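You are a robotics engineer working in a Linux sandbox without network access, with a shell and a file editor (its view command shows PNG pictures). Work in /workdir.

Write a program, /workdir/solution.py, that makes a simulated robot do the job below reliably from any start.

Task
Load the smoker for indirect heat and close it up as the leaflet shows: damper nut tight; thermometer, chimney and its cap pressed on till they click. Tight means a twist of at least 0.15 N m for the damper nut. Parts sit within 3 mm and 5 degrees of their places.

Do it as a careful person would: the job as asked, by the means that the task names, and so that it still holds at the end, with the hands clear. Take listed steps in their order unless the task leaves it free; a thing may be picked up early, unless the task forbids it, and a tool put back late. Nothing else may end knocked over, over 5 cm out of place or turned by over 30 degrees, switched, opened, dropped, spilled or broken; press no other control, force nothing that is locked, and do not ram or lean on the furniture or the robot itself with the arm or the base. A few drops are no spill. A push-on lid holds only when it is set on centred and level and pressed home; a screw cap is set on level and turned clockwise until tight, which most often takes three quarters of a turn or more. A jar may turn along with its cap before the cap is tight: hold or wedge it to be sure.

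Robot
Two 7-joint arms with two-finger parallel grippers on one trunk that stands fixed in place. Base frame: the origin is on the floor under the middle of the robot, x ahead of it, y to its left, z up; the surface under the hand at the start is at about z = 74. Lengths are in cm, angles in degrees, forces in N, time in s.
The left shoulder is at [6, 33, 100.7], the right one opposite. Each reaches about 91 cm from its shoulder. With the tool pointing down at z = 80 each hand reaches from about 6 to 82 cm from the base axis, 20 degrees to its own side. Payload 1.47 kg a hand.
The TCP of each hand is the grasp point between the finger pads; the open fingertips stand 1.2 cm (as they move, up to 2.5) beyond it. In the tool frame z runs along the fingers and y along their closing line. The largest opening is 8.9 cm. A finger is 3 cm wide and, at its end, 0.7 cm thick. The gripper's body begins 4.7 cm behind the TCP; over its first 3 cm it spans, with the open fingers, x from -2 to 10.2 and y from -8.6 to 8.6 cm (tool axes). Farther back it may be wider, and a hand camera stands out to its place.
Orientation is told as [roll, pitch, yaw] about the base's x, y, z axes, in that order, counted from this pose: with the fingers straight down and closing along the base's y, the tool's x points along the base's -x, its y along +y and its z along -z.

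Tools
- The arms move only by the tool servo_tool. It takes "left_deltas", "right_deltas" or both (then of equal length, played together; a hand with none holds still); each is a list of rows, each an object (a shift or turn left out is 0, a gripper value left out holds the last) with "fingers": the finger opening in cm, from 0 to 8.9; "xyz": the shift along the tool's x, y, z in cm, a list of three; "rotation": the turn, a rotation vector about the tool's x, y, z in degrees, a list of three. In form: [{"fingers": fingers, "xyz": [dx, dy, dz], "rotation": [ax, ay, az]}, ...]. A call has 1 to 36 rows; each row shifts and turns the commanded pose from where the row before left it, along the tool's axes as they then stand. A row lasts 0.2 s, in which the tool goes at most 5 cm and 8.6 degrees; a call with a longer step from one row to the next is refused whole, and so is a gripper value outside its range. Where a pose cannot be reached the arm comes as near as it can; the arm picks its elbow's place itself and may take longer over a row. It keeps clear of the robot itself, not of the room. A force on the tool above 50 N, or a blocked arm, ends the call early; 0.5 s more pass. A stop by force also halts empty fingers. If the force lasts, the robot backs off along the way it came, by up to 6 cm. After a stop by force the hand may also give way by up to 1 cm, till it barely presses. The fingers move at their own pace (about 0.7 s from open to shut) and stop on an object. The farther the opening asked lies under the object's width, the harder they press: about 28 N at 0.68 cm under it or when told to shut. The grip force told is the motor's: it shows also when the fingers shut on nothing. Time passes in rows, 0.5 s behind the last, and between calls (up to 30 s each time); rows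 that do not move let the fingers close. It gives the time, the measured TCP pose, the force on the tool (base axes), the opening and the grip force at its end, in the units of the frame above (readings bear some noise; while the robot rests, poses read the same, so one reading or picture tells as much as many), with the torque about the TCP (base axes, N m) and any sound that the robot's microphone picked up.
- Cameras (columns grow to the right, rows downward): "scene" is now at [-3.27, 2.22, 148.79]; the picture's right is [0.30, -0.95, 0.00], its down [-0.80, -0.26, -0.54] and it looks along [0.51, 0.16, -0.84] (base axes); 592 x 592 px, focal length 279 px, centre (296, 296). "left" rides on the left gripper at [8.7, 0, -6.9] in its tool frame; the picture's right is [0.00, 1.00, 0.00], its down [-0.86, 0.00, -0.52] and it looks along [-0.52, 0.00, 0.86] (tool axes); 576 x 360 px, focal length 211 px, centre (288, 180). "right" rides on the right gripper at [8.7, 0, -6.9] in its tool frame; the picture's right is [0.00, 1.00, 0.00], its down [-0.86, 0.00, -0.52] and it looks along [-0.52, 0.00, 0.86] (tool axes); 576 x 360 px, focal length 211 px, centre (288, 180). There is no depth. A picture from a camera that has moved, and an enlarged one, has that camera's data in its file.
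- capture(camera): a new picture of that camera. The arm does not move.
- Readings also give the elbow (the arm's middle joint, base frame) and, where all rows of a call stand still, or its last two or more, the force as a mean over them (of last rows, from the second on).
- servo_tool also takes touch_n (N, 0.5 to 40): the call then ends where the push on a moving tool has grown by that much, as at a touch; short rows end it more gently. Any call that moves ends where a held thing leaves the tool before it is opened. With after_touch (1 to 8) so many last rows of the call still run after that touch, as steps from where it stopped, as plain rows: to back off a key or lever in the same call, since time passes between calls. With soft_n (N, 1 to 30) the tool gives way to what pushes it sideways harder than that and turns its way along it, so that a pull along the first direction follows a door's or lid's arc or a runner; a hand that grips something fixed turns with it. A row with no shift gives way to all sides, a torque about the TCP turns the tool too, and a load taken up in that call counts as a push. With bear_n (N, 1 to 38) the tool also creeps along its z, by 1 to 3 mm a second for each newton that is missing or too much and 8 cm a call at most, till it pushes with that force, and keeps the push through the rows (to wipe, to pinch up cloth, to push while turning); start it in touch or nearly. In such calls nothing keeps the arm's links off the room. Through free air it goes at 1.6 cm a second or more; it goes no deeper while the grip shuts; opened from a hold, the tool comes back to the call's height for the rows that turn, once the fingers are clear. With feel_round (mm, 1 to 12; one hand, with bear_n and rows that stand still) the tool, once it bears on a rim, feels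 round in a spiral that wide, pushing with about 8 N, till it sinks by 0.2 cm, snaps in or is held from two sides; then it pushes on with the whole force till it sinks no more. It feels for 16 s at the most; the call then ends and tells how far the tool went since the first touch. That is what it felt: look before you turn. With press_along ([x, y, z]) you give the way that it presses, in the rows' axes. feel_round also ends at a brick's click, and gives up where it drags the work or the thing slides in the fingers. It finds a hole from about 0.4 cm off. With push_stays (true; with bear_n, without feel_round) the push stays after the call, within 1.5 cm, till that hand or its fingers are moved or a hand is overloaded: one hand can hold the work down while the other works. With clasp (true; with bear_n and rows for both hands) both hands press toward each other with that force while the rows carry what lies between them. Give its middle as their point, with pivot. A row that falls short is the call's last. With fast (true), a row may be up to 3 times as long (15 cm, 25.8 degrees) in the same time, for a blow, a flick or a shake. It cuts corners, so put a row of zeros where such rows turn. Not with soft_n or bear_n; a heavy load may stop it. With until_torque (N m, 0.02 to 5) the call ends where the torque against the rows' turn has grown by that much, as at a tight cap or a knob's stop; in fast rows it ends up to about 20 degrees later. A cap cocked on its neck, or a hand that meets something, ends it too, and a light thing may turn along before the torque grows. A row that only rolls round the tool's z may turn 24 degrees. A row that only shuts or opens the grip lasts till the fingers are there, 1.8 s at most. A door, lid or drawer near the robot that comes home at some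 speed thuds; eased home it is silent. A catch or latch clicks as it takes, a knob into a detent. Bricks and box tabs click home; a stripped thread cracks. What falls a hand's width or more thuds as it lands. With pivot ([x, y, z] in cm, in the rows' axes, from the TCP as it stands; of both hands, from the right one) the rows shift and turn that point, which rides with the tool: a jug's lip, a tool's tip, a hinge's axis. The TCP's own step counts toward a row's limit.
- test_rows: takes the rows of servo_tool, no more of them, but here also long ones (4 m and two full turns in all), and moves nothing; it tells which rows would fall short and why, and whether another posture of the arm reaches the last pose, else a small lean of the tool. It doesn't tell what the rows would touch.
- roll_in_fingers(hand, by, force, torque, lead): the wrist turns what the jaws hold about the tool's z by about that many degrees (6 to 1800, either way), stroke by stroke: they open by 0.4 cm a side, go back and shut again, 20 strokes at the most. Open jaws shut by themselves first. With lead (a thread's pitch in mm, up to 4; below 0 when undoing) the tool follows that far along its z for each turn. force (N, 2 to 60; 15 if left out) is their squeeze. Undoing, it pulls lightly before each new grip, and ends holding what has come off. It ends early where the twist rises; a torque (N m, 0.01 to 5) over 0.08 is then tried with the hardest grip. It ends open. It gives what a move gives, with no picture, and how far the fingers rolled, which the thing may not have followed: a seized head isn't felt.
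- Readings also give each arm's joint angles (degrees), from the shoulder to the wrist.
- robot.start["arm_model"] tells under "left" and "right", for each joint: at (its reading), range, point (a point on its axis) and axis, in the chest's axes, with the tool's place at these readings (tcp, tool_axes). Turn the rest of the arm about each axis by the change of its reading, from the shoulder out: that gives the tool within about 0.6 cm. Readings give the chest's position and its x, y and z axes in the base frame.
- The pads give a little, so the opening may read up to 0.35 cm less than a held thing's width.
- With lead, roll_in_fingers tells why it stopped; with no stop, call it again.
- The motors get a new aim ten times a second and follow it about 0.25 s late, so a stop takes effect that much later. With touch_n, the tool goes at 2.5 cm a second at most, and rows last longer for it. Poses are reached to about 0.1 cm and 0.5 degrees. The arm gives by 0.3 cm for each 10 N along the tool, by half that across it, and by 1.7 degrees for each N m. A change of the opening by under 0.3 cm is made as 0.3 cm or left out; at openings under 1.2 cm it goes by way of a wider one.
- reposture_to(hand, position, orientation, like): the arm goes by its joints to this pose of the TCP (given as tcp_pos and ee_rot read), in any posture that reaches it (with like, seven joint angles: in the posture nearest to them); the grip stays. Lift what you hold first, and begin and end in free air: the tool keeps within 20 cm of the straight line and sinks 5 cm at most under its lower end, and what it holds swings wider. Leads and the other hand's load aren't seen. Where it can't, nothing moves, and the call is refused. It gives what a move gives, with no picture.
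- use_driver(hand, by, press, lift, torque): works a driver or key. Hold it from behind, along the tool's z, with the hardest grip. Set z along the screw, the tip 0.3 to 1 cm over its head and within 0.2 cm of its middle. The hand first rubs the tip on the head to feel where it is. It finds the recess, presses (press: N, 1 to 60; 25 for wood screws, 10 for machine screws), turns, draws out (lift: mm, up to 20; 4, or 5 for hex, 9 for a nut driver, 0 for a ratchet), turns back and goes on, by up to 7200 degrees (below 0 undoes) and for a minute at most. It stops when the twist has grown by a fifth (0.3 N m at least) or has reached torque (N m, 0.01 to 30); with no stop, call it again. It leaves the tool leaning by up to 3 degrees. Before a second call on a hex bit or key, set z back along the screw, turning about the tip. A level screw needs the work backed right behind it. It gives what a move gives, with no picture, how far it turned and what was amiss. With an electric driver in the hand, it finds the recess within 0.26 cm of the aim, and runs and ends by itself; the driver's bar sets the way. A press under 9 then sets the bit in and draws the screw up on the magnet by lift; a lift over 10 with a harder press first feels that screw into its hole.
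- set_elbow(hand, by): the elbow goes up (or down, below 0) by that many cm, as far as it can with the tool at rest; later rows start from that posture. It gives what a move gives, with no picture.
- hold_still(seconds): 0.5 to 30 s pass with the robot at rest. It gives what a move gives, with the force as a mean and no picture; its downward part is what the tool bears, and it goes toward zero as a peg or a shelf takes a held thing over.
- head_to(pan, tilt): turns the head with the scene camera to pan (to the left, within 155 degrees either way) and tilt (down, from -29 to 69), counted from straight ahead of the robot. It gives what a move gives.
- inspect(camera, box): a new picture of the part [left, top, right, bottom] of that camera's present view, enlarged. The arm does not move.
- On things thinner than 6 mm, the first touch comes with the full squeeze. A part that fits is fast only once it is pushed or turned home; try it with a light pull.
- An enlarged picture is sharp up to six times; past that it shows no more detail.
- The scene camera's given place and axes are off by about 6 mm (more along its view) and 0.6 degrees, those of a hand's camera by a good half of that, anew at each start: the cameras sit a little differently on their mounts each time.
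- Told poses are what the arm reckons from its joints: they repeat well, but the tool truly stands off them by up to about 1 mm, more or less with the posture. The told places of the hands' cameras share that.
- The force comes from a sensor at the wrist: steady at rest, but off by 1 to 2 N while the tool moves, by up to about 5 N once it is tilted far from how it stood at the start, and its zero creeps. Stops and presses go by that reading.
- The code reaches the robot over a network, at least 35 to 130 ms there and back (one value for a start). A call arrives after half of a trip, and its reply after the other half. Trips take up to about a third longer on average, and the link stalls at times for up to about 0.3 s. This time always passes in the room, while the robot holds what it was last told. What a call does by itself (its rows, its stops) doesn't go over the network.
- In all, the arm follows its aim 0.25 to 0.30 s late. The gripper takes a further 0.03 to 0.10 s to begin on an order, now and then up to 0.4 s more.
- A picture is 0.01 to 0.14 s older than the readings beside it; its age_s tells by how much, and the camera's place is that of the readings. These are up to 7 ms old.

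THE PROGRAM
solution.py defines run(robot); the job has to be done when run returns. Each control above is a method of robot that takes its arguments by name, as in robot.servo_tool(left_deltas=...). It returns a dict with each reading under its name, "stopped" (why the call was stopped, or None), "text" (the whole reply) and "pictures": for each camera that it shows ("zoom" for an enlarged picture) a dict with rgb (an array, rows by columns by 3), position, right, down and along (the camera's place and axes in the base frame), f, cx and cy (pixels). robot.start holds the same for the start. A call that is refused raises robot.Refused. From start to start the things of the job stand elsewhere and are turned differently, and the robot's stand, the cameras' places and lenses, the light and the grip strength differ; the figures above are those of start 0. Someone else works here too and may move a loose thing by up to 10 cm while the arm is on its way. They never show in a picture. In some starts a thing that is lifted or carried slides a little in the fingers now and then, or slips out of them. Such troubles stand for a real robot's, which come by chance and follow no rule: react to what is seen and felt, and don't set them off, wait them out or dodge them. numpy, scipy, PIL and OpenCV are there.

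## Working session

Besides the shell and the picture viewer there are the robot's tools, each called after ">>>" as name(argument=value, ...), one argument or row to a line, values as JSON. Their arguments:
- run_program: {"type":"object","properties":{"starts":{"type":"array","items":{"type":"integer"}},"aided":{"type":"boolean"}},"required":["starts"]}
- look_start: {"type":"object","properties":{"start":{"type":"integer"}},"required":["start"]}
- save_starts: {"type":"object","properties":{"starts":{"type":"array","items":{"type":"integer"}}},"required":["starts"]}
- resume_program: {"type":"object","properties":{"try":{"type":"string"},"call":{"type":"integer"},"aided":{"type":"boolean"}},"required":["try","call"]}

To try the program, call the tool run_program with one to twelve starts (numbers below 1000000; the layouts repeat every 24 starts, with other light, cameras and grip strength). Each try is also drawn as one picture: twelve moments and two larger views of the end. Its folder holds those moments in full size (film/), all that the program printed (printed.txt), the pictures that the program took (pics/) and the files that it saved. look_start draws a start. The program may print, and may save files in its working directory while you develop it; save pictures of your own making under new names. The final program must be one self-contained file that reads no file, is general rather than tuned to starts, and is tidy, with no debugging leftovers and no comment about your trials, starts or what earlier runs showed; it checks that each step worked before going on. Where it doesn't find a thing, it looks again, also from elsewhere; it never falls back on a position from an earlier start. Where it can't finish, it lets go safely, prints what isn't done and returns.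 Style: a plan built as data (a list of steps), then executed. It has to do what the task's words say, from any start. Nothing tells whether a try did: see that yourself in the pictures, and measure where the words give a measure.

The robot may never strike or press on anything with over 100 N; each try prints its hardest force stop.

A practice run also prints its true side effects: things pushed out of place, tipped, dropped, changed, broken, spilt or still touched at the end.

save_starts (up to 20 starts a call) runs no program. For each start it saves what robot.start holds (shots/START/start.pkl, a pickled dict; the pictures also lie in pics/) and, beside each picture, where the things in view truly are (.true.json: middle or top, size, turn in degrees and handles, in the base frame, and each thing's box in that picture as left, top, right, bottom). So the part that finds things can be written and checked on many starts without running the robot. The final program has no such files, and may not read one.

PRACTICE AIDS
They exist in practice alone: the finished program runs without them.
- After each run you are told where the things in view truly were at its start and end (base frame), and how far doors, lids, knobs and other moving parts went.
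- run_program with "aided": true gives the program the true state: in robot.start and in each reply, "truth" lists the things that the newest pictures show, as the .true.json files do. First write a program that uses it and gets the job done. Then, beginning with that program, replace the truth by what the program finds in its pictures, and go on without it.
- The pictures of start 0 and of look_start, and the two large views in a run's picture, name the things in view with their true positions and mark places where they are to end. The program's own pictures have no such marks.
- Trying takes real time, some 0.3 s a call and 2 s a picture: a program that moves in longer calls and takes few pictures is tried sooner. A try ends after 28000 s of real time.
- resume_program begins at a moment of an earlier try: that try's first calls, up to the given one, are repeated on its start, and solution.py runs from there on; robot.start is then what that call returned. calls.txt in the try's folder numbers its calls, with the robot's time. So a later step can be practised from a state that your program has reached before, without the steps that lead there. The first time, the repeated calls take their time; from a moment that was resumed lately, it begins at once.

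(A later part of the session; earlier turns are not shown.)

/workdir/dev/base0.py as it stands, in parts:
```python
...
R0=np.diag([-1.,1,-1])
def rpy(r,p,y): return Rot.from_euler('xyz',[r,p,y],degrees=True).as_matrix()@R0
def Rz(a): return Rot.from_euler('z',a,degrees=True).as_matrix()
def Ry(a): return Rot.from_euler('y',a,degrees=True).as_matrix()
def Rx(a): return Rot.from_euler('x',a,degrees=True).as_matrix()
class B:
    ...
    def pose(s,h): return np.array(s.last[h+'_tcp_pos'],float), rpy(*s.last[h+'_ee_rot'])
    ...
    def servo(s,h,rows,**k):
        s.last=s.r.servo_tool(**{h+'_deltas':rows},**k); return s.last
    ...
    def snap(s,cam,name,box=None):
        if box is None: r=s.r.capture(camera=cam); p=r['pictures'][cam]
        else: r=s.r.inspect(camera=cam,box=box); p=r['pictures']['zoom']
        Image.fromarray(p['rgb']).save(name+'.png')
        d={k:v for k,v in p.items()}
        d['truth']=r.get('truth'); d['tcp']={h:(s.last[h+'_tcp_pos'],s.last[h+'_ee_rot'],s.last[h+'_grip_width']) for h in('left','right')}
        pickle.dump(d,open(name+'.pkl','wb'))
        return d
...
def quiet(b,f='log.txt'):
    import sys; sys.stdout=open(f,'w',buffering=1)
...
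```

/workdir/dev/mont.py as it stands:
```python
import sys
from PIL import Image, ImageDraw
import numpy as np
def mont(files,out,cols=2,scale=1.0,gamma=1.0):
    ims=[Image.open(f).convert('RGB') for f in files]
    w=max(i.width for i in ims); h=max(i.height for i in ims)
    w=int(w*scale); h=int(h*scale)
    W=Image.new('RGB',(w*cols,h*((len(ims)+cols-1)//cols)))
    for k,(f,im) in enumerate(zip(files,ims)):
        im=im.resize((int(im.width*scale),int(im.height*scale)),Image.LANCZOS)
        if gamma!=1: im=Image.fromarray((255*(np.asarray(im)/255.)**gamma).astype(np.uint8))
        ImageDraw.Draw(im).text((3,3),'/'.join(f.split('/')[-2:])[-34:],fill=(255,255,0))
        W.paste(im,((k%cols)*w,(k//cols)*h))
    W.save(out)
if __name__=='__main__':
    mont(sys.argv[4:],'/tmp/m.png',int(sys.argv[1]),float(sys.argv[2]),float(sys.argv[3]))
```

View /tmp/m.png

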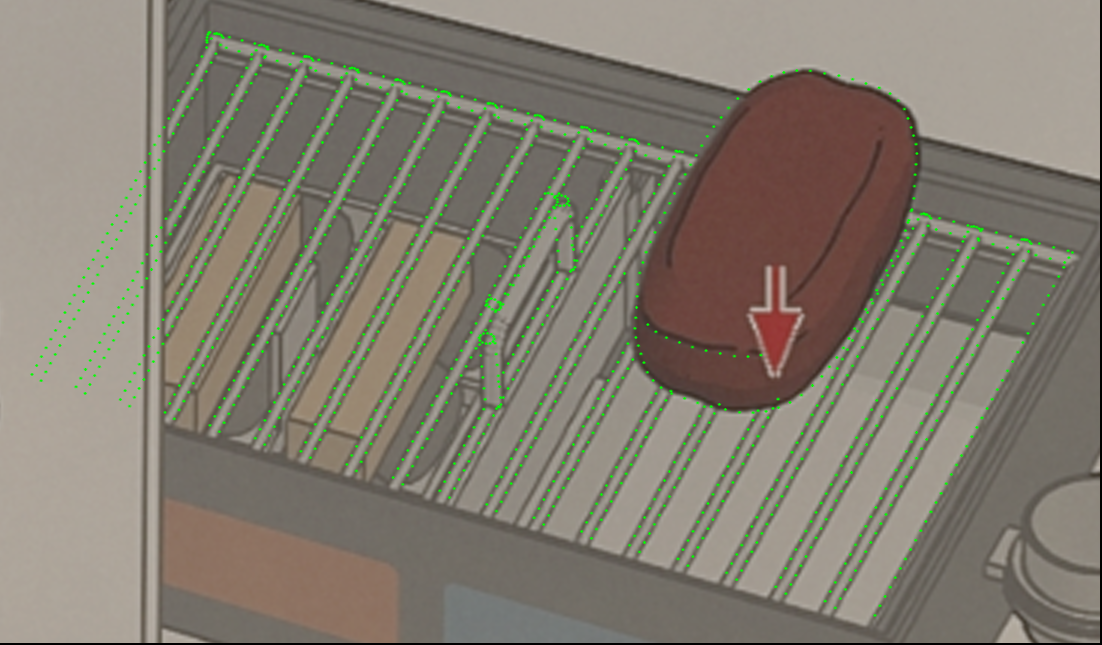

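```bash
cd /workdir
python dev/m_rest.py basket briq stick meat baffle pan grate cup damper nut thermo cap pipe board 2>&1 | cut -c1-200; python - <<'E'
import pickle
p=pickle.load(open('/workdir/dev/par_box.pkl','rb')); print({k:round(float(v),2) for k,v in p.items() if not k.startswith('v[')})
d=pickle.load(open('/workdir/shots/0/start.pkl','rb')); print(d.keys()); print(d['arm_model']['left'])
E
python dev/m_lid.py | head -3 | cut -c1-300
```

```text
basket n 3074 med 0.0134 x=30.16 y=60.41 yaw=-84.39 w=0.30 h=2.15 fl=0.30 d=0.11 h2=1.57 dy=2.49 tx=0.08 ty=1.60 th=5.91
briq n 276 med 0.0113 x=29.27 y=33.79 yaw=14.66 a=2.15 c=1.40 e1=0.69 e2=0.47
stick n 322 med 0.0085 x=30.07 y=8.06 yaw=1.15 a=1.17 b=4.47 h=2.17
meat n 525 med 0.024 x=29.09 y=-7.60 yaw=10.83 a=2.83 b=5.97 c=1.96 e1=0.58 e2=0.63
baffle n 1459 med 0.0105 x=36.28 y=-7.28 yaw=3.36 t=0.12 b=7.94 h=6.35 fx=1.25 fy=4.66 fz=0.27
pan n 2105 med 0.0138 x=32.94 y=-24.92 yaw=-1.34 a=5.34 b=7.68 r=1.15 h=4.21 a0=4.87 b0=7.29 r0=1.07 w=0.12
grate n 10107 med 0.0163 x=49.32 y=-21.62 yaw=-89.43 s=1.41 z1=0.31 r1=0.16 a=12.85 b=8.36 z2=0.21 r2=0.16 hy=2.99 hz=3.57 hr=0.22
cup n 657 med 0.014 x=64.79 y=14.27 r=1.96 h=4.40 R=2.30 a=2.24 b=2.66 ri=1.80
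damper n 586 med 0.0157 x=75.97 y=-7.32 yaw=-65.16 r=2.64 h=0.73 ph=0.20 hr=0.55 hd=1.61 ri=0.41
nut n 292 med 0.0169 x=75.80 y=8.64 r=1.31 h=1.63 a=0.59 r0=0.70 ri=0.32
thermo n 455 med 0.0189 x=67.35 y=-22.71 r=1.95 a=2.05 b=2.97 R=2.03 h=3.10 rs=0.12 ri=1.89
cap n 666 med 0.0159 x=65.39 y=-10.75 r0=1.38 a=0.96 r1=1.96 b=1.17 r2=1.24 c=1.95 R=2.36 d=2.76 rt=0.48 h=3.56
pipe n 280 med 0.0097 x=75.98 y=44.14 yaw=-36.34 r=1.95 h=2.73 ri=1.64
board n 1000 med 0.0098 x=63.69 y=-21.94 yaw=-93.94 a=11.94 b=2.66 h=0.70 r=0.89 H=2.96 x1=3.03 r2=0.24 h2=1.79 x2=-2.86 x3=-9.26
{'X': 50.56, 'Y': 13.03, 'Yaw': -90.21, 'ox': 14.03, 'oy': 9.53, 'top': 12.32, 'l0': 11.06, 'l1': 12.32, 't1': 0.1, 't2': 0.39, 'w0': 0.58, 'w1': 0.84, 'wt': 11.49, 'b0': 2.55, 'fl': 2.99, 'rx': 13.16, 'ry': 8.08, 'r0': 9.8, 'r1': 9.8, 'gc': 0.0, 'gy': 7.39, 'g0': 0.18, 'g1': 0.62, 'g2': 0.4, 'gt': 9.32, 'gm': 8.58, 'Rr': 2.42, 'Ri': 2.11, 'R0_': 6.08, 'R1_': 6.6, 'Rx': 16.29, 'l_sk': 1.22, 'l_x': 52.31, 'l_y': 44.88, 'l_yaw': -93.69, 'l_z': 74.0, 'l_H': 6.18, 'l_bx': 13.5, 'l_by': 9.0, 'l_tx': 12.36, 'l_ty': 7.86, 'l_hr': 0.55, 'l_sx': -7.5, 'l_hd': 1.61, 'l_sr': 0.29, 'l_sh': 2.11, 'l_kr': 0.9, 'l_kh': 2.0, 'l_kx': 6.6, 'l_ky': -4.2, 'l_ki': 0.28, 'l_cr': 1.59, 'l_cr2': 1.46, 'l_ch': 1.32, 'l_cx': 8.8, 'l_cy': 4.0, 'l_ci': 1.35, 'l_gx': 0.87, 'l_gy': 4.94, 'l_g0': 8.82, 'l_g1': 10.18, 'L0': 0.13, 'L1': 0.02, 'L2': -0.04, 'L3': 0.02, 'L4': -0.12, 'L5': 0.43, 'R0': 0.14, 'R1': 0.08, 'R2': -0.11, 'R3': 0.07, 'R4': -0.13, 'R5': 0.62}
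dict_keys(['stopped', 'text', 'time_s', 'left_tcp_pos', 'left_ee_rot', 'left_contact_force', 'left_ft_torque', 'left_grip_width', 'left_gripper_force', 'left_joint angles', 'left_elbow', 'right_tcp_pos', 'right_ee_rot', 'right_contact_force', 'right_ft_torque', 'right_grip_width', 'right_gripper_force', 'right_joint angles', 'right_elbow', 'chest position', 'chest axes', 'head pan, tilt', 'pictures', 'arm_model'])
{'at': [54.14, -36.2, -19.09, 119.24, -11.19, 95.26, -142.41], 'range': [[-175.0, 175.0], [-116.0, 118.0], [-175.0, 175.0], [-3.0, 181.0], [-175.0, 175.0], [-95.0, 178.0], [-175.0, 175.0]], 'point': [[6.0, 33.0, 0.0], [6.0, 33.0, 0.0], [-4.14, 47.03, 23.64], [-0.4, 44.79, 26.57], [27.01, 25.66, 37.32], [27.01, 25.66, 37.32], [33.05, 21.03, 27.63]], 'axis': [[0.0, 0.0, -1.0], [0.8105, 0.5858, 0.0], [0.346, -0.4787, -0.8069], [0.6113, 0.7675, -0.1932], [-0.7901, 0.6059, -0.0928], [0.6086, 0.7935, 0.0001], [-0.001, 0.0007, 1.0]], 'slides': [False, False, False, False, False, False, False], 'tcp': [33.07, 21.02, 12.65], 'tool_axes': [[-1.0, -0.0019, -0.001], [-0.0019, 1.0, -0.0007], [0.001, -0.0007, -1.0]]}
n 8694 med 0.038 x=52.31 y=44.86 yaw=-93.58 H=6.19 tx=12.36 ty=7.86 L0=0.09 L1=0.01 L2=-0.04 L3=-0.01 L4=-0.06 L5=0.31
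n 8044 med 0.0193 sk=1.14 x=52.31 y=44.86 yaw=-93.61 H=6.22 tx=12.36 ty=7.86 hr=0.54 sx=-7.49 hd=1.61 sr=0.28 sh=2.09 kr=0.90 kh=1.99 kx=6.59 ky=-4.20 ki=0.28 cr=1.60 cr2=1.36 ch=1.36 cx=8.78 cy=4.00 ci=1.34 gx=0.83 gy=4.90 g0=8.82 g1=10.28 L0=0.05 L1=0.05 L2=-0.07 L3=0.05 L4=0.00 L5=0.40
n 8026 med 0.013 sk=1.32 x=52.30 y=44.88 yaw=-93.46 H=6.23 tx=12.32 ty=7.83 hr=0.54 sx=-7.48 hd=1.60 sr=0.29 sh=2.10 kr=0.90 kh=1.99 kx=6.58 ky=-4.19 ki=0.27 cr=1.59 cr2=1.36 ch=1.30 cx=8.77 cy=3.99 ci=1.34 gx=0.85 gy=4.90 g0=8.84 g1=10.23 L0=0.04 L1=0.00 L2=0.02 L3=-0.05 L4=0.03 L5=0.26 bx=13.45 by
```

```bash
cd /workdir; cat > dev/x0.py <<'E'
def tipz(w): return np.sqrt(5.5**2-(w/2-.86)**2)-2.96
def P4(xyz,yaw=0,R=None):
    T=np.eye(4); T[:3,3]=xyz; T[:3,:3]=Rz(yaw) if R is None else R; return T
def ap(T,p): return T[:3,:3]@np.array(p,float)+T[:3,3]
BOX=P4([50.56,13.03,74],-90.2)
def still(b,h,n=3,f=None):
    r=b.servo(h,[{} if f is None else {'fingers':f}]*n); return r
def tell(b,h,tag):
    r=b.last; print(tag,'p',r[h+'_tcp_pos'],r[h+'_ee_rot'],'F',r[h+'_contact_force'],r.get(h+'_mean force'),'Tq',r[h+'_ft_torque'],'w',r[h+'_grip_width'],'g',r[h+'_gripper_force'],r['stopped'],'t',r['time_s'],{k:v for k,v in r.items() if 'sound' in k})
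def creep(b,h,d,step=.1,**k):
    p,R=b.pose(h); d=np.array(d,float); n=int(np.ceil(np.linalg.norm(d)/step)); n=min(n,36)
    return b.servo(h,[{'xyz':(R.T@d/n).tolist()}]*n,**k)
def mv(b,h,p,R,fingers=None,step=4,**k):
    rows=b.rows(h,p,R,step,8,fingers)
    for i in range(0,len(rows),36): r=b.servo(h,rows[i:i+36],**k)
    return r
E
cat dev/base0.py dev/x0.py > solution.py; cat >> solution.py <<'E'
def run(robot):
    b=B(robot); quiet(b); h='left'
    mv(b,'right',[35,-40,110],rpy(0,0,0))
    R=rpy(0,0,-.2)
    for w in (4.2,2.4):
        mv(b,h,ap(BOX,[-4,0,20]),R,w); still(b,h,4); tell(b,h,'top')
        ww=b.last[h+'_grip_width']
        for z in (11,10,9,8,7,6.5,6,5.5,5,4.5,4):
            hh=11.5-z
            guess=ww/2+np.interp(hh,[0,4.5,7],[.7,2.8,5])+.6
            mv(b,h,ap(BOX,[-13.2+guess,0,z+tipz(ww)]),R)
            creep(b,h,BOX[:3,:3]@[-3,0,0],.09,touch_n=1.5)
            p=np.linalg.inv(BOX)@np.r_[b.last[h+'_tcp_pos'],1]
            print('w',ww,'tip',round(p[2]-tipz(ww),2),'h',hh,'beyond half opening',round(13.2+p[0]-ww/2,2),b.last[h+'_contact_force'],b.last['stopped'])
            mv(b,h,ap(BOX,[-4,0,z+tipz(ww)]),R)
    print(b.last['text'])
E
```

```text
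(no output)
```

>>> run_program(
  starts=[0],
  aided=true,
)

```text
start 0: the program ran to its end; ended at 125 s after 71 calls; force stops 0; side effects: none; picture: runs/010_start0/film.png
truly, at the start (base frame, cm): smoker firebox middle [50.5, 10.6, 80.1], turned -90.0 degrees; charcoal basket middle [30.1, 60.4, 77.0], turned -84.0 degrees; charcoal briquette middle [36.4, 35.7, 75.4], turned -76.0 degrees; charcoal briquette middle [29.2, 33.8, 75.4], turned 15.0 degrees; charcoal briquette middle [26.5, 27.4, 75.4], turned 84.0 degrees; charcoal briquette middle [68.2, 41.5, 75.4], turned -95.0 degrees; charcoal briquette middle [36.8, 28.1, 75.4], turned -90.0 degrees; charcoal briquette middle [36.6, 18.4, 75.4], turned -114.0 degrees; hickory stick middle [29.8, 8.1, 75.2], turned 1.0 degrees; hickory stick middle [36.8, 8.7, 75.2], turned 4.0 degrees; heat baffle middle [36.2, -7.3, 77.2], turned 4.0 degrees; drip pan middle [32.9, -25.1, 76.1], turned -1.0 degrees; cooking grate middle [49.3, -21.7, 75.9], turned -89.0 degrees; peppered brisket piece middle [29.0, -7.7, 76.0], turned 11.0 degrees; smoker lid middle [52.2, 44.9, 79.2], turned -93.0 degrees; vent damper middle [75.8, -7.5, 74.4], turned -65.0 degrees
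truly, at the end (base frame, cm): smoker firebox middle [50.5, 10.6, 80.1], turned -90.0 degrees; charcoal basket middle [30.1, 60.4, 77.0], turned -84.0 degrees; charcoal briquette middle [36.4, 35.7, 75.4], turned -76.0 degrees; charcoal briquette middle [29.2, 33.8, 75.4], turned 15.0 degrees; charcoal briquette middle [26.5, 27.4, 75.4], turned 84.0 degrees; charcoal briquette middle [68.2, 41.5, 75.4], turned -95.0 degrees; charcoal briquette middle [36.8, 28.1, 75.4], turned -90.0 degrees; charcoal briquette middle [36.6, 18.4, 75.4], turned -114.0 degrees; hickory stick middle [29.8, 8.1, 75.2], turned 1.0 degrees; hickory stick middle [36.8, 8.7, 75.2], turned 4.0 degrees; heat baffle middle [36.2, -7.3, 77.2], turned 4.0 degrees; drip pan middle [32.9, -25.1, 76.1], turned -1.0 degrees; cooking grate middle [49.3, -21.7, 75.9], turned -89.0 degrees; peppered brisket piece middle [29.0, -7.7, 76.0], turned 11.0 degrees; smoker lid middle [52.2, 44.9, 79.2], turned -93.0 degrees; vent damper middle [75.8, -7.5, 74.4], turned -65.0 degrees
```

```bash
cd /workdir; cat $(ls -d runs/* | tail -1)/log.txt
```

```text
top p [50.54, 17.04, 93.92] [-0.1, -0.1, 0.1] F [-0.1, 0.3, -0.1] [0.02, 0.14, -0.13] Tq [-0.05, -0.02, 0.0] w 4.15 g 0.0 None t 5.7 {}
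w 4.15 tip 11.02 h 0.5 beyond half opening 0.96 [0.3, -0.7, -0.1] stopped in row 10 (left hand): the force on the tool changed by as much as was asked; the commanded pose now lies on the row's line, as far along as the tool got
w 4.15 tip 10.06 h 1.5 beyond half opening 1.39 [0.2, -0.7, 0.0] stopped in row 9 (left hand): the force on the tool changed by as much as was asked; the commanded pose now lies on the row's line, as far along as the tool got
w 4.15 tip 9.04 h 2.5 beyond half opening 1.42 [0.0, -0.9, -0.1] stopped in row 15 (left hand): the force on the tool changed by as much as was asked; the commanded pose now lies on the row's line, as far along as the tool got
w 4.15 tip 8.01 h 3.5 beyond half opening 1.4 [0.0, -1.0, -0.2] stopped in row 20 (left hand): the force on the tool changed by as much as was asked; the commanded pose now lies on the row's line, as far along as the tool got
w 4.15 tip 7.03 h 4.5 beyond half opening 2.0 [0.0, -0.6, 0.4] stopped in row 20 (left hand): the force on the tool changed by as much as was asked; the commanded pose now lies on the row's line, as far along as the tool got
w 4.15 tip 6.56 h 5.0 beyond half opening 2.48 [-0.1, -0.1, 0.7] stopped in row 17 (left hand): the force on the tool changed by as much as was asked; the commanded pose now lies on the row's line, as far along as the tool got
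w 4.15 tip 6.03 h 5.5 beyond half opening 3.32 [0.1, 0.1, 0.4] stopped in row 13 (left hand): the force on the tool changed by as much as was asked; the commanded pose now lies on the row's line, as far along as the tool got
w 4.15 tip 5.56 h 6.0 beyond half opening 3.98 [0.2, 0.3, 0.4] stopped in row 10 (left hand): the force on the tool changed by as much as was asked; the commanded pose now lies on the row's line, as far along as the tool got
w 4.15 tip 5.06 h 6.5 beyond half opening 4.35 [0.3, -0.3, 0.2] stopped in row 11 (left hand): the force on the tool changed by as much as was asked; the commanded pose now lies on the row's line, as far along as the tool got
w 4.15 tip 4.43 h 7.0 beyond half opening 4.87 [0.0, -0.3, 0.5] stopped in row 11 (left hand): the force on the tool changed by as much as was asked; the commanded pose now lies on the row's line, as far along as the tool got
w 4.15 tip 3.91 h 7.5 beyond half opening 5.01 [0.2, -0.6, -0.1] stopped in row 10 (left hand): the force on the tool changed by as much as was asked; the commanded pose now lies on the row's line, as far along as the tool got
top p [50.57, 17.07, 94.01] [-0.3, -0.2, -0.2] F [0.1, 0.2, -0.2] [0.12, 0.19, -0.1] Tq [-0.03, 0.01, -0.01] w 2.35 g 0.0 None t 69.6 {}
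w 2.35 tip 11.06 h 0.5 beyond half opening 0.97 [0.0, -0.8, -0.1] stopped in row 8 (left hand): the force on the tool changed by as much as was asked; the commanded pose now lies on the row's line, as far along as the tool got
w 2.35 tip 10.01 h 1.5 beyond half opening 1.38 [-0.1, -0.8, 0.1] stopped in row 10 (left hand): the force on the tool changed by as much as was asked; the commanded pose now lies on the row's line, as far along as the tool got
w 2.35 tip 9.01 h 2.5 beyond half opening 1.42 [0.4, -0.8, -0.3] stopped in row 14 (left hand): the force on the tool changed by as much as was asked; the commanded pose now lies on the row's line, as far along as the tool got
w 2.35 tip 8.0 h 3.5 beyond half opening 1.4 [0.2, -0.8, 0.0] stopped in row 21 (left hand): the force on the tool changed by as much as was asked; the commanded pose now lies on the row's line, as far along as the tool got
w 2.35 tip 7.07 h 4.5 beyond half opening 2.0 [0.1, -0.1, 0.3] stopped in row 19 (left hand): the force on the tool changed by as much as was asked; the commanded pose now lies on the row's line, as far along as the tool got
w 2.35 tip 6.58 h 5.0 beyond half opening 2.53 [0.0, 0.4, -0.1] stopped in row 17 (left hand): the force on the tool changed by as much as was asked; the commanded pose now lies on the row's line, as far along as the tool got
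w 2.35 tip 6.11 h 5.5 beyond half opening 3.63 [-0.2, -0.1, 0.3] stopped in row 10 (left hand): the force on the tool changed by as much as was asked; the commanded pose now lies on the row's line, as far along as the tool got
w 2.35 tip 5.49 h 6.0 beyond half opening 4.42 [0.0, -0.3, 0.2] stopped in row 6 (left hand): the force on the tool changed by as much as was asked; the commanded pose now lies on the row's line, as far along as the tool got
w 2.35 tip 5.06 h 6.5 beyond half opening 4.75 [0.0, 0.2, 0.7] stopped in row 7 (left hand): the force on the tool changed by as much as was asked; the commanded pose now lies on the row's line, as far along as the tool got
w 2.35 tip 4.53 h 7.0 beyond half opening 5.14 [-0.2, -0.3, -0.3] stopped in row 8 (left hand): the force on the tool changed by as much as was asked; the commanded pose now lies on the row's line, as far along as the tool got
w 2.35 tip 4.05 h 7.5 beyond half opening 5.15 [0.0, -0.5, -0.4] stopped in row 7 (left hand): the force on the tool changed by as much as was asked; the commanded pose now lies on the row's line, as far along as the tool got
time_s: 125.2
left_tcp_pos: [50.55, 17.06, 80.48]
left_ee_rot: [-0.1, 0.4, -0.3]
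left_contact_force: [0.3, 0.4, -0.2]
left_ft_torque: [-0.06, 0.04, -0.01]
left_grip_width: 2.35
left_gripper_force: 0.0
left_joint angles: [24.9, 15.4, -5.3, 127.0, 2.7, 38.1, -162.7]
left_elbow: [17.8, 28.09, 127.61]
right_tcp_pos: [35.01, -40.0, 110.0]
right_ee_rot: [0.0, 0.0, 0.2]
right_contact_force: [0.0, -0.4, -0.1]
right_ft_torque: [0.07, 0.0, 0.0]
right_grip_width: 8.87
right_gripper_force: 0.0
right_joint angles: [59.0, -55.4, -39.5, 123.0, -32.5, 102.9, -154.4]
right_elbow: [-2.38, -53.4, 120.71]
left joints allow a turn about the tool's z of: [20.0, -360.0]
chest position: [0.01, -0.01, 100.72]
chest axes: [[1.0, 0.0, 0.0], [0.0, 1.0, 0.0], [0.0, 0.0, 1.0]]
head pan, tilt: [17.7, 57.3]
```

```bash
cd /workdir
cat >> dev/x0.py <<'E'
def G(T,at,yaw=0,tx=0,ty=0,w=4):
    """tool pose: finger tips' middle at 'at' (part frame); yaw 0 closes along the part's y"""
    R=Rz(yaw)@R0@Rx(tx)@Ry(ty); return T@P4(np.array(at,float)-R[:,2]*tipz(w),R=R)
def to(b,h,T,up=0,back=0,**k): return mv(b,h,T[:3,3]+[0,0,up]-back*T[:3,2],T[:3,:3],**k)
def truth(b,h,*names):
    r=b.r.capture(camera=h)
    for t in r.get('truth',[]):
        if any(n in t['name'] for n in names): print('   ',t['name'],t['centre'],t['yaw'],t['tilt'])
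def grab(b,h,T,wo,wc,up=12):
    to(b,h,T,up=up,fingers=wo); to(b,h,T,up=2); to(b,h,T,step=.5,touch_n=4); tell(b,h,'down')
    b.servo(h,[{'fingers':wc}]); still(b,h,2); tell(b,h,'shut')
def lift(b,h,up):
    p,R=b.pose(h); mv(b,h,p+[0,0,up],R,step=2); still(b,h,3); tell(b,h,'lifted')
def put(b,h,T,wo,up=12,press=.3,touch=2.5):
    to(b,h,T,up=up); to(b,h,T,up=1,step=.5,touch_n=4); tell(b,h,'near'); to(b,h,T,up=-press,step=.1,touch_n=touch); tell(b,h,'set'); print('   off',np.round(b.pose(h)[0]-T[:3,3],2))
    b.servo(h,[{'fingers':wo}]); still(b,h,1); tell(b,h,'open')
E
cat dev/base0.py dev/x0.py > solution.py; cat >> solution.py <<'E'
def run(robot):
    b=B(robot); quiet(b); h='left'
    robot.head_to(pan=150,tilt=0); robot.capture(camera='scene')
    mv(b,'right',[35,-40,110],rpy(0,0,0))
    K=P4([30.16,60.41,74],-84.4); g=lambda T:G(T,[0,0,3.8],90,w=.2)
    grab(b,h,g(K),2.5,0); lift(b,h,14); b.snap(h,'a_basket')
    Kt=BOX@P4([-7.2,0,3]); put(b,h,g(Kt),1.2,up=14); lift(b,h,12); truth(b,h,'basket'); print('want',Kt[:3,3])
    Q=[P4([36.45,35.7,74],-76),P4([29.27,33.79,74],14.7-90),P4([36.85,28.1,74],-90)]
    for q,cell,gg,rel in ((Q[0],(-9.82,0),dict(at=[0,0,.9],yaw=180,ty=0),.45),(Q[1],(-9.82,5.05),dict(at=[0,0,1.0],yaw=90,tx=-15),.9),(Q[2],(-9.82,-5.05),dict(at=[0,0,1.2],yaw=90,tx=-15,ty=-10),.6)):
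        g=lambda T:G(T,w=4.2,**gg)
        print('lean',(np.linalg.inv(BOX)@g(BOX))[:3,2].round(2))
        grab(b,h,g(q),5.6,3.9); lift(b,h,14); truth(b,h,'briq'); b.snap(h,'a_briq%d'%cell[1])
        Kt=BOX@P4([*cell,3.3]); put(b,h,g(Kt),4.6,up=14,press=-rel); p,R=b.pose(h); mv(b,h,p-R[:,2]*4,R,step=1,touch_n=4); tell(b,h,'back'); lift(b,h,9); truth(b,h,'briq','basket'); print('want',Kt[:3,3]); b.snap(h,'b_briq%d'%cell[1])
    mv(b,h,[35,45,110],rpy(0,0,0)); h='right'
    M=P4([29.09,-7.6,74],10.8); T=G(M,[0,0,1.],-90,w=5.7)
    to(b,h,T,up=12,fingers=7.2); to(b,h,T,step=.5,touch_n=4); tell(b,h,'meat down')
    for w in(6.2,5.85,5.5):
        b.servo(h,[{'fingers':w}]); still(b,h,2); tell(b,h,'meat %g'%w)
    lift(b,h,5); b.snap(h,'a_meat'); truth(b,h,'brisket'); put(b,h,T,7.2,up=5); lift(b,h,10); truth(b,h,'brisket')
    M=P4([32.94,-24.92,74],-1.3); T=G(M,[-5.07,0,2.0],-90,tx=0,w=.2)
    grab(b,h,T,2.5,0); lift(b,h,5); b.snap(h,'a_pan'); truth(b,h,'pan'); put(b,h,T,2.5,up=5); lift(b,h,10); truth(b,h,'pan')
    M=P4([49.32,-21.62,74],-89.4); T=G(M,[0,0,2.2],90,w=.4)
    grab(b,h,T,2.5,0); lift(b,h,5); b.snap(h,'a_grate'); truth(b,h,'grate'); put(b,h,T,2.5,up=5); lift(b,h,10); truth(b,h,'grate')
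E
```

```text
(no output)
```

>>> run_program(
  starts=[0],
  aided=true,
)

```text
start 0: the program ran to its end; ended at 204 s after 131 calls; force stops 0; side effects: none; picture: runs/011_start0/film.png
truly, at the start (base frame, cm): smoker firebox middle [50.5, 10.6, 80.1], turned -90.0 degrees; charcoal basket middle [30.1, 60.4, 77.0], turned -84.0 degrees; charcoal briquette middle [36.4, 35.7, 75.4], turned -76.0 degrees; charcoal briquette middle [29.2, 33.8, 75.4], turned 15.0 degrees; charcoal briquette middle [26.5, 27.4, 75.4], turned 84.0 degrees; charcoal briquette middle [68.2, 41.5, 75.4], turned -95.0 degrees; charcoal briquette middle [36.8, 28.1, 75.4], turned -90.0 degrees; charcoal briquette middle [36.6, 18.4, 75.4], turned -114.0 degrees; hickory stick middle [29.8, 8.1, 75.2], turned 1.0 degrees; hickory stick middle [36.8, 8.7, 75.2], turned 4.0 degrees; heat baffle middle [36.2, -7.3, 77.2], turned 4.0 degrees; drip pan middle [32.9, -25.1, 76.1], turned -1.0 degrees; cooking grate middle [49.3, -21.7, 75.9], turned -89.0 degrees; peppered brisket piece middle [29.0, -7.7, 76.0], turned 11.0 degrees; smoker lid middle [52.2, 44.9, 79.2], turned -93.0 degrees; vent damper middle [75.8, -7.5, 74.4], turned -65.0 degrees
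truly, at the end (base frame, cm): smoker firebox middle [50.5, 10.6, 80.1], turned -90.0 degrees; charcoal basket middle [30.0, 60.4, 77.0], turned -84.0 degrees; charcoal briquette middle [50.5, 22.8, 78.3], turned -91.0 degrees; charcoal briquette middle [55.5, 22.7, 78.3], turned 1.0 degrees; charcoal briquette middle [68.2, 41.5, 75.4], turned -95.0 degrees; charcoal briquette middle [45.3, 22.9, 78.3], turned -90.0 degrees; charcoal briquette middle [36.6, 18.4, 75.4], turned -114.0 degrees; hickory stick middle [36.8, 8.7, 75.2], turned 4.0 degrees; heat baffle middle [36.2, -7.3, 77.2], turned 4.0 degrees; drip pan middle [33.1, -25.0, 76.1], turned -1.0 degrees; cooking grate middle [49.3, -21.6, 75.9], turned -90.0 degrees; smoker lid middle [52.2, 44.9, 79.2], turned -93.0 degrees; vent damper middle [75.8, -7.5, 74.4], turned -65.0 degrees; damper nut middle [75.8, 8.6, 74.8], turned -53.0 degrees; lid thermometer middle [67.3, -22.8, 75.5], turned -116.0 degrees; chimney pipe middle [75.7, 44.2, 75.9], turned 53.0 degrees
```

```bash
cd /workdir; sed 's/stopped in row \([0-9]*\).*tool got/STOP\1/' $(ls -d runs/* | tail -1)/log.txt | cut -c1-230
```

```text
down p [30.13, 60.4, 80.31] [0.0, -0.3, 5.7] F [-0.3, 0.2, 0.1] None Tq [-0.03, -0.04, 0.0] w 2.48 g 0.0 None t 10.8 {}
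shut p [30.17, 60.39, 80.28] [0.0, -0.3, 5.7] F [0.3, 0.2, 0.0] [-0.05, 0.0, 0.47] Tq [-0.01, 0.02, 0.0] w 0.27 g 25.9 None t 13.2 {}
lifted p [30.19, 60.36, 94.28] [-0.1, -0.3, 5.7] F [0.2, 0.1, 0.0] [0.17, 0.2, 0.07] Tq [-0.02, 0.04, 0.0] w 0.0 g 22.9 None t 16.5 {}
near p [50.54, 20.18, 84.31] [-0.4, -0.1, -0.2] F [0.1, 0.2, -0.1] None Tq [-0.04, 0.02, 0.0] w 0.0 g 23.1 None t 26.3 {}
set p [50.61, 20.21, 83.08] [0.3, 0.1, -0.2] F [0.0, 0.0, 0.0] None Tq [0.01, 0.02, -0.01] w 0.0 g 23.2 None t 29.9 {}
   off [ 0.02 -0.02 -0.21]
open p [50.61, 20.22, 83.09] [0.3, 0.1, -0.2] F [0.1, 0.2, 0.0] [0.07, 0.1, -0.12] Tq [-0.02, 0.03, 0.0] w 1.19 g 0.0 None t 31.8 {}
lifted p [50.61, 20.21, 95.03] [0.3, 0.1, -0.2] F [-0.1, 0.2, -0.1] [0.13, 0.18, -0.12] Tq [-0.01, -0.02, 0.0] w 1.19 g 0.0 None t 35.0 {}
want [50.58513269 20.22995614 77.        ]
lean [ 0.  0. -1.]
down p [36.45, 35.72, 77.28] [-0.5, 0.0, 104.3] F [0.3, 0.0, 0.0] None Tq [-0.01, 0.05, 0.01] w 5.58 g 0.0 None t 41.7 {}
shut p [36.47, 35.72, 77.31] [-0.6, 0.0, 104.3] F [0.1, 0.2, 0.1] [0.08, 0.16, 0.15] Tq [-0.03, 0.02, 0.01] w 4.25 g 10.7 None t 44.4 {}
lifted p [36.5, 35.76, 91.22] [-0.1, 0.1, 103.8] F [0.4, 0.2, -0.5] [0.16, 0.1, -0.56] Tq [-0.02, 0.06, -0.01] w 4.25 g 10.6 None t 47.8 {}
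    charcoal briquette [36.5, 35.8, 89.3] -76.0 1
    charcoal briquette [29.2, 33.8, 75.4] 15.0 0
    charcoal briquette [26.5, 27.4, 75.4] 84.0 0
    charcoal briquette [68.2, 41.5, 75.4] -95.0 0
    charcoal briquette [36.8, 28.1, 75.4] -90.0 0
    charcoal briquette [36.6, 18.4, 75.4] -114.0 0
near p [50.64, 22.9, 81.69] [-0.2, 0.0, 90.0] F [0.1, 0.1, -0.3] None Tq [-0.03, 0.01, 0.0] w 4.25 g 10.3 None t 57.6 {}
set p [50.59, 22.81, 81.1] [0.3, -0.3, 89.5] F [0.1, 0.1, -0.1] None Tq [-0.02, 0.02, 0.01] w 4.25 g 10.9 None t 59.7 {}
   off [-0.   -0.04  0.5 ]
open p [50.58, 22.81, 81.1] [0.2, -0.3, 89.5] F [0.1, 0.4, -0.1] [0.1, 0.23, -0.03] Tq [-0.06, 0.01, 0.0] w 4.56 g 0.1 None t 61.8 {}
back p [50.59, 22.86, 85.08] [0.2, -0.2, 89.5] F [0.0, 0.1, -0.4] None Tq [-0.01, 0.0, -0.02] w 4.56 g 0.1 None t 64.0 {}
lifted p [50.6, 22.95, 94.07] [0.2, -0.3, 89.5] F [0.1, 0.1, -0.2] [0.13, 0.15, -0.14] Tq [-0.03, 0.02, -0.01] w 4.56 g 0.1 None t 67.0 {}
    charcoal basket [30.0, 60.4, 77.0] -84.0 0
    charcoal briquette [50.5, 22.8, 78.3] -91.0 0
    charcoal briquette [29.2, 33.8, 75.4] 15.0 0
    charcoal briquette [26.5, 27.4, 75.4] 84.0 0
    charcoal briquette [68.2, 41.5, 75.4] -95.0 0
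    charcoal briquette [36.8, 28.1, 75.4] -90.0 0
    charcoal briquette [36.6, 18.4, 75.4] -114.0 0
want [50.5942782  22.84994017 77.3       ]
lean [-0.26  0.   -0.97]
down p [29.39, 33.18, 77.3] [15.1, -0.1, 14.4] F [0.2, 0.0, 0.0] None Tq [0.01, 0.03, -0.01] w 5.58 g 0.1 None t 73.1 {}
shut p [29.49, 33.12, 77.32] [15.1, -0.2, 14.4] F [0.2, 0.1, 0.0] [0.22, 0.1, 0.06] Tq [-0.01, 0.02, 0.0] w 4.35 g 13.4 None t 75.9 {}
lifted p [29.5, 33.12, 91.33] [15.1, -0.2, 14.4] F [0.1, 0.3, -0.5] [0.13, 0.25, -0.47] Tq [-0.04, 0.03, 0.0] w 4.35 g 12.9 None t 79.2 {}
    charcoal briquette [29.2, 33.6, 89.4] 15.0 0
    charcoal briquette [26.5, 27.4, 75.4] 84.0 0
    charcoal briquette [68.2, 41.5, 75.4] -95.0 0
    charcoal briquette [36.8, 28.1, 75.4] -90.0 0
    charcoal briquette [36.6, 18.4, 75.4] -114.0 0
near p [55.68, 22.21, 81.62] [15.1, -0.1, -0.1] F [0.2, 0.2, -0.2] None Tq [-0.05, 0.03, 0.01] w 4.35 g 13.8 None t 89.7 {}
set p [55.68, 22.22, 81.5] [15.1, -0.1, -0.1] F [0.3, 0.3, -0.2] None Tq [-0.05, 0.04, 0.02] w 4.35 g 13.4 None t 90.7 {}
   off [0.04 0.01 0.88]
open p [55.67, 22.22, 81.5] [15.1, -0.1, -0.1] F [0.2, 0.3, 0.0] [0.17, 0.22, -0.03] Tq [-0.04, 0.03, 0.01] w 4.62 g 0.0 None t 93.1 {}
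back p [55.67, 21.2, 85.39] [15.1, -0.2, -0.2] F [0.2, 0.1, 0.0] None Tq [-0.01, 0.04, 0.01] w 4.62 g 0.0 None t 95.4 {}
lifted p [55.66, 21.24, 94.38] [15.1, -0.1, -0.1] F [0.1, 0.3, 0.0] [0.02, 0.24, -0.06] Tq [-0.05, 0.01, 0.01] w 4.62 g 0.1 None t 98.4 {}
    charcoal briquette [50.5, 22.8, 78.3] -91.0 0
    charcoal briquette [55.5, 22.7, 78.3] 1.0 0
    charcoal briquette [68.2, 41.5, 75.4] -95.0 0
    charcoal briquette [36.8, 28.1, 75.4] -90.0 0
    charcoal briquette [36.6, 18.4, 75.4] -114.0 0
want [55.64424743 22.83231238 77.3       ]
lean [-0.25  0.17 -0.95]
down p [36.44, 27.53, 77.48] [15.2, -9.6, -2.5] F [0.0, -0.1, -0.4] None Tq [0.02, 0.01, 0.0] w 5.64 g 0.0 None t 103.5 {}
shut p [36.44, 27.54, 77.49] [15.2, -9.6, -2.5] F [0.0, 0.0, -0.2] [0.02, 0.18, -0.09] Tq [0.02, -0.01, 0.01] w 4.35 g 15.9 None t 106.4 {}
lifted p [36.37, 27.55, 91.46] [15.2, -9.6, -2.5] F [-0.1, 0.2, -0.5] [0.02, 0.16, -0.6] Tq [-0.02, -0.01, 0.0] w 4.35 g 16.6 None t 109.8 {}
    charcoal briquette [26.5, 27.4, 75.4] 84.0 0
    charcoal briquette [36.8, 28.1, 89.3] -89.0 0
    charcoal briquette [36.6, 18.4, 75.4] -114.0 0
near p [45.23, 22.28, 82.57] [15.0, -9.5, -3.0] F [0.9, 0.4, 0.4] None Tq [-0.08, 0.05, 0.02] w 4.35 g 16.0 STOP27 t 118.0 {}
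set p [45.22, 22.27, 82.55] [14.8, -9.5, -3.0] F [0.0, 0.4, 0.0] None Tq [-0.05, 0.02, -0.01] w 4.35 g 15.8 STOP3 t 119.3 {}
   off [0.09 0.01 1.77]
open p [45.19, 22.24, 82.59] [15.1, -9.7, -2.7] F [-1.4, -0.8, 1.1] [-1.26, -0.85, 1.19] Tq [-0.06, 0.0, -0.04] w 4.56 g 0.1 None t 121.6 {}
back p [44.5, 21.23, 86.36] [15.2, -9.7, -2.6] F [0.1, 0.3, -0.6] None Tq [-0.02, 0.0, -0.01] w 4.56 g 0.0 None t 123.9 {}
lifted p [44.48, 21.33, 95.35] [15.2, -9.7, -2.6] F [0.0, 0.2, -0.4] [-0.08, 0.26, -0.37] Tq [-0.02, -0.02, 0.0] w 4.56 g 0.1 None t 126.9 {}
    charcoal basket [30.0, 60.4, 77.0] -84.0 0
    charcoal briquette [50.5, 22.8, 78.3] -91.0 0
    charcoal briquette [55.5, 22.7, 78.3] 1.0 0
    charcoal briquette [68.2, 41.5, 75.4] -95.0 0
    charcoal briquette [45.3, 22.9, 78.3] -90.0 0
    charcoal briquette [36.6, 18.4, 75.4] -114.0 0
want [45.54430896 22.86756796 77.3       ]
meat down p [29.1, -7.66, 77.11] [-0.1, 0.1, -79.2] F [0.0, -0.3, 0.0] None Tq [0.05, -0.01, 0.01] w 7.21 g 0.2 None t 138.0 {}
meat 6.2 p [29.1, -7.67, 77.12] [-0.1, 0.1, -79.2] F [-0.1, -0.2, 0.1] [-0.05, -0.2, 0.19] Tq [0.04, -0.02, 0.02] w 6.19 g 0.1 None t 140.1 {}
meat 5.85 p [29.1, -7.67, 77.12] [-0.1, 0.1, -79.2] F [-0.4, -0.3, 0.1] [-0.44, -0.41, 0.16] Tq [0.03, 0.02, 0.02] w 5.81 g 0.5 None t 142.7 {}
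meat 5.5 p [29.1, -7.67, 77.12] [-0.1, 0.1, -79.2] F [-0.1, -0.4, 0.3] [-0.1, -0.31, 0.37] Tq [0.06, 0.01, 0.01] w 5.61 g 3.1 None t 145.2 {}
lifted p [29.09, -7.63, 82.2] [-0.1, 0.1, -79.2] F [0.2, -0.6, -2.4] [0.05, -0.43, -2.43] Tq [0.1, 0.03, 0.0] w 5.61 g 2.4 None t 147.8 {}
    peppered brisket piece [29.1, -7.6, 81.0] 11.0 0
near p [29.15, -7.58, 78.06] [0.3, -0.2, -79.2] F [0.1, -0.4, -2.2] None Tq [0.08, 0.01, 0.01] w 5.61 g 2.3 None t 151.7 {}
set p [29.08, -7.61, 77.16] [-0.2, 0.1, -79.2] F [0.1, -0.3, -2.6] None Tq [0.06, 0.02, 0.0] w 5.61 g 2.8 STOP12 t 154.7 {}
   off [-0.01 -0.01 -0.01]
open p [29.08, -7.6, 77.16] [-0.2, 0.1, -79.2] F [0.0, -0.4, -0.3] [-0.02, -0.31, -0.15] Tq [0.06, 0.0, 0.01] w 7.17 g 0.1 None t 156.7 {}
lifted p [28.98, -7.63, 87.12] [-0.2, 0.1, -79.2] F [0.1, -0.3, -0.3] [0.14, -0.36, -0.26] Tq [0.06, 0.0, 0.01] w 7.17 g 0.2 None t 159.7 {}
    peppered brisket piece [29.1, -7.6, 76.0] 11.0 0
down p [27.89, -24.81, 78.41] [0.1, 0.2, -91.1] F [0.0, -0.4, -0.1] None Tq [0.07, -0.01, 0.01] w 2.45 g 0.1 None t 164.7 {}
shut p [28.06, -24.77, 78.66] [1.2, 0.2, -91.2] F [-0.9, -0.4, 4.6] [-1.01, -0.44, 4.79] Tq [0.0, -0.48, -0.02] w 0.37 g 25.2 None t 167.1 {}
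lifted p [27.92, -24.78, 83.42] [0.0, 0.2, -91.1] F [0.3, -0.5, -1.2] [0.28, -0.47, -1.16] Tq [0.09, 0.09, 0.01] w 0.27 g 24.8 None t 169.7 {}
    drip pan [33.0, -25.0, 80.7] -1.0 5
near p [27.77, -24.89, 79.55] [0.0, -0.2, -91.1] F [0.1, -0.3, -0.8] None Tq [0.06, 0.06, 0.01] w 0.27 g 24.9 None t 173.5 {}
set p [27.89, -24.74, 79.15] [0.6, 0.1, -91.0] F [-0.2, -0.6, 0.7] None Tq [0.09, -0.07, 0.0] w 0.27 g 24.9 STOP7 t 175.6 {}
   off [0.02 0.06 0.66]
open p [27.89, -24.74, 79.15] [-0.1, -0.1, -91.0] F [0.1, -0.3, -0.4] [0.15, -0.42, -0.27] Tq [0.06, 0.01, 0.01] w 2.48 g 0.0 None t 177.6 {}
lifted p [27.9, -24.72, 89.18] [-0.1, -0.1, -91.0] F [0.2, -0.5, -0.1] [0.12, -0.43, -0.12] Tq [0.08, 0.02, 0.01] w 2.48 g 0.0 None t 180.6 {}
    drip pan [33.1, -25.0, 76.1] -1.0 0
down p [49.34, -21.61, 78.71] [-0.1, -0.1, 0.3] F [0.2, -0.5, 0.3] None Tq [0.09, 0.02, 0.01] w 2.48 g 0.0 None t 186.9 {}
shut p [49.35, -21.6, 78.72] [-0.1, -0.1, 0.3] F [-3.5, -1.5, 8.2] [-0.1, -0.49, 0.92] Tq [0.12, 0.1, 0.03] w 0.54 g 27.3 None t 189.3 {}
lifted p [49.32, -21.7, 83.71] [-0.1, -0.1, 0.3] F [0.1, -0.4, -3.1] [0.12, -0.43, -3.19] Tq [0.06, 0.01, 0.01] w 0.54 g 27.7 None t 191.9 {}
    cooking grate [49.3, -21.7, 80.9] -90.0 0
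near p [49.26, -21.66, 79.74] [-0.1, -0.1, 0.8] F [0.2, -0.3, -2.8] None Tq [0.06, 0.03, 0.0] w 0.54 g 27.1 None t 195.8 {}
set p [49.32, -21.61, 78.74] [0.5, 0.0, 0.3] F [0.3, -0.3, -2.5] None Tq [0.05, -0.03, 0.01] w 0.54 g 27.3 STOP14 t 199.1 {}
   off [0.   0.01 0.04]
open p [49.32, -21.6, 78.74] [0.5, 0.1, 0.3] F [0.1, -0.3, -0.2] [0.09, -0.33, -0.29] Tq [0.06, 0.01, 0.01] w 2.48 g 0.0 None t 201.1 {}
lifted p [49.3, -21.59, 88.69] [0.5, 0.1, 0.3] F [0.2, -0.3, -0.2] [0.05, -0.27, -0.2] Tq [0.05, 0.03, 0.01] w 2.48 g 0.0 None t 204.1 {}
    cooking grate [49.3, -21.6, 75.9] -90.0 0
```

```bash
cd /workdir/runs/011_start0; head -14 calls.txt | cut -c1-260; cat printed.txt | head; ls film; python ../../dev/mont.py 2 1 0.7 a_basket.png a_briq5.png b_briq-5.png a_pan.png a_meat.png a_grate.png
```

```text
1 2.7 s head_to
2 2.8 s capture
3 4.9 s servo_tool
4 8.0 s servo_tool
5 9.3 s servo_tool
6 10.8 s servo_tool
7 12.1 s servo_tool
8 13.2 s servo_tool
9 15.2 s servo_tool
10 16.5 s servo_tool
11 16.7 s capture
12 20.3 s servo_tool
13 26.3 s servo_tool
14 29.9 s servo_tool
00_0s.png
01_13s.png
02_26s.png
03_44s.png
04_64s.png
05_76s.png
06_95s.png
07_106s.png
08_132s.png
09_156s.png
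10_174s.png
11_204s.png
```

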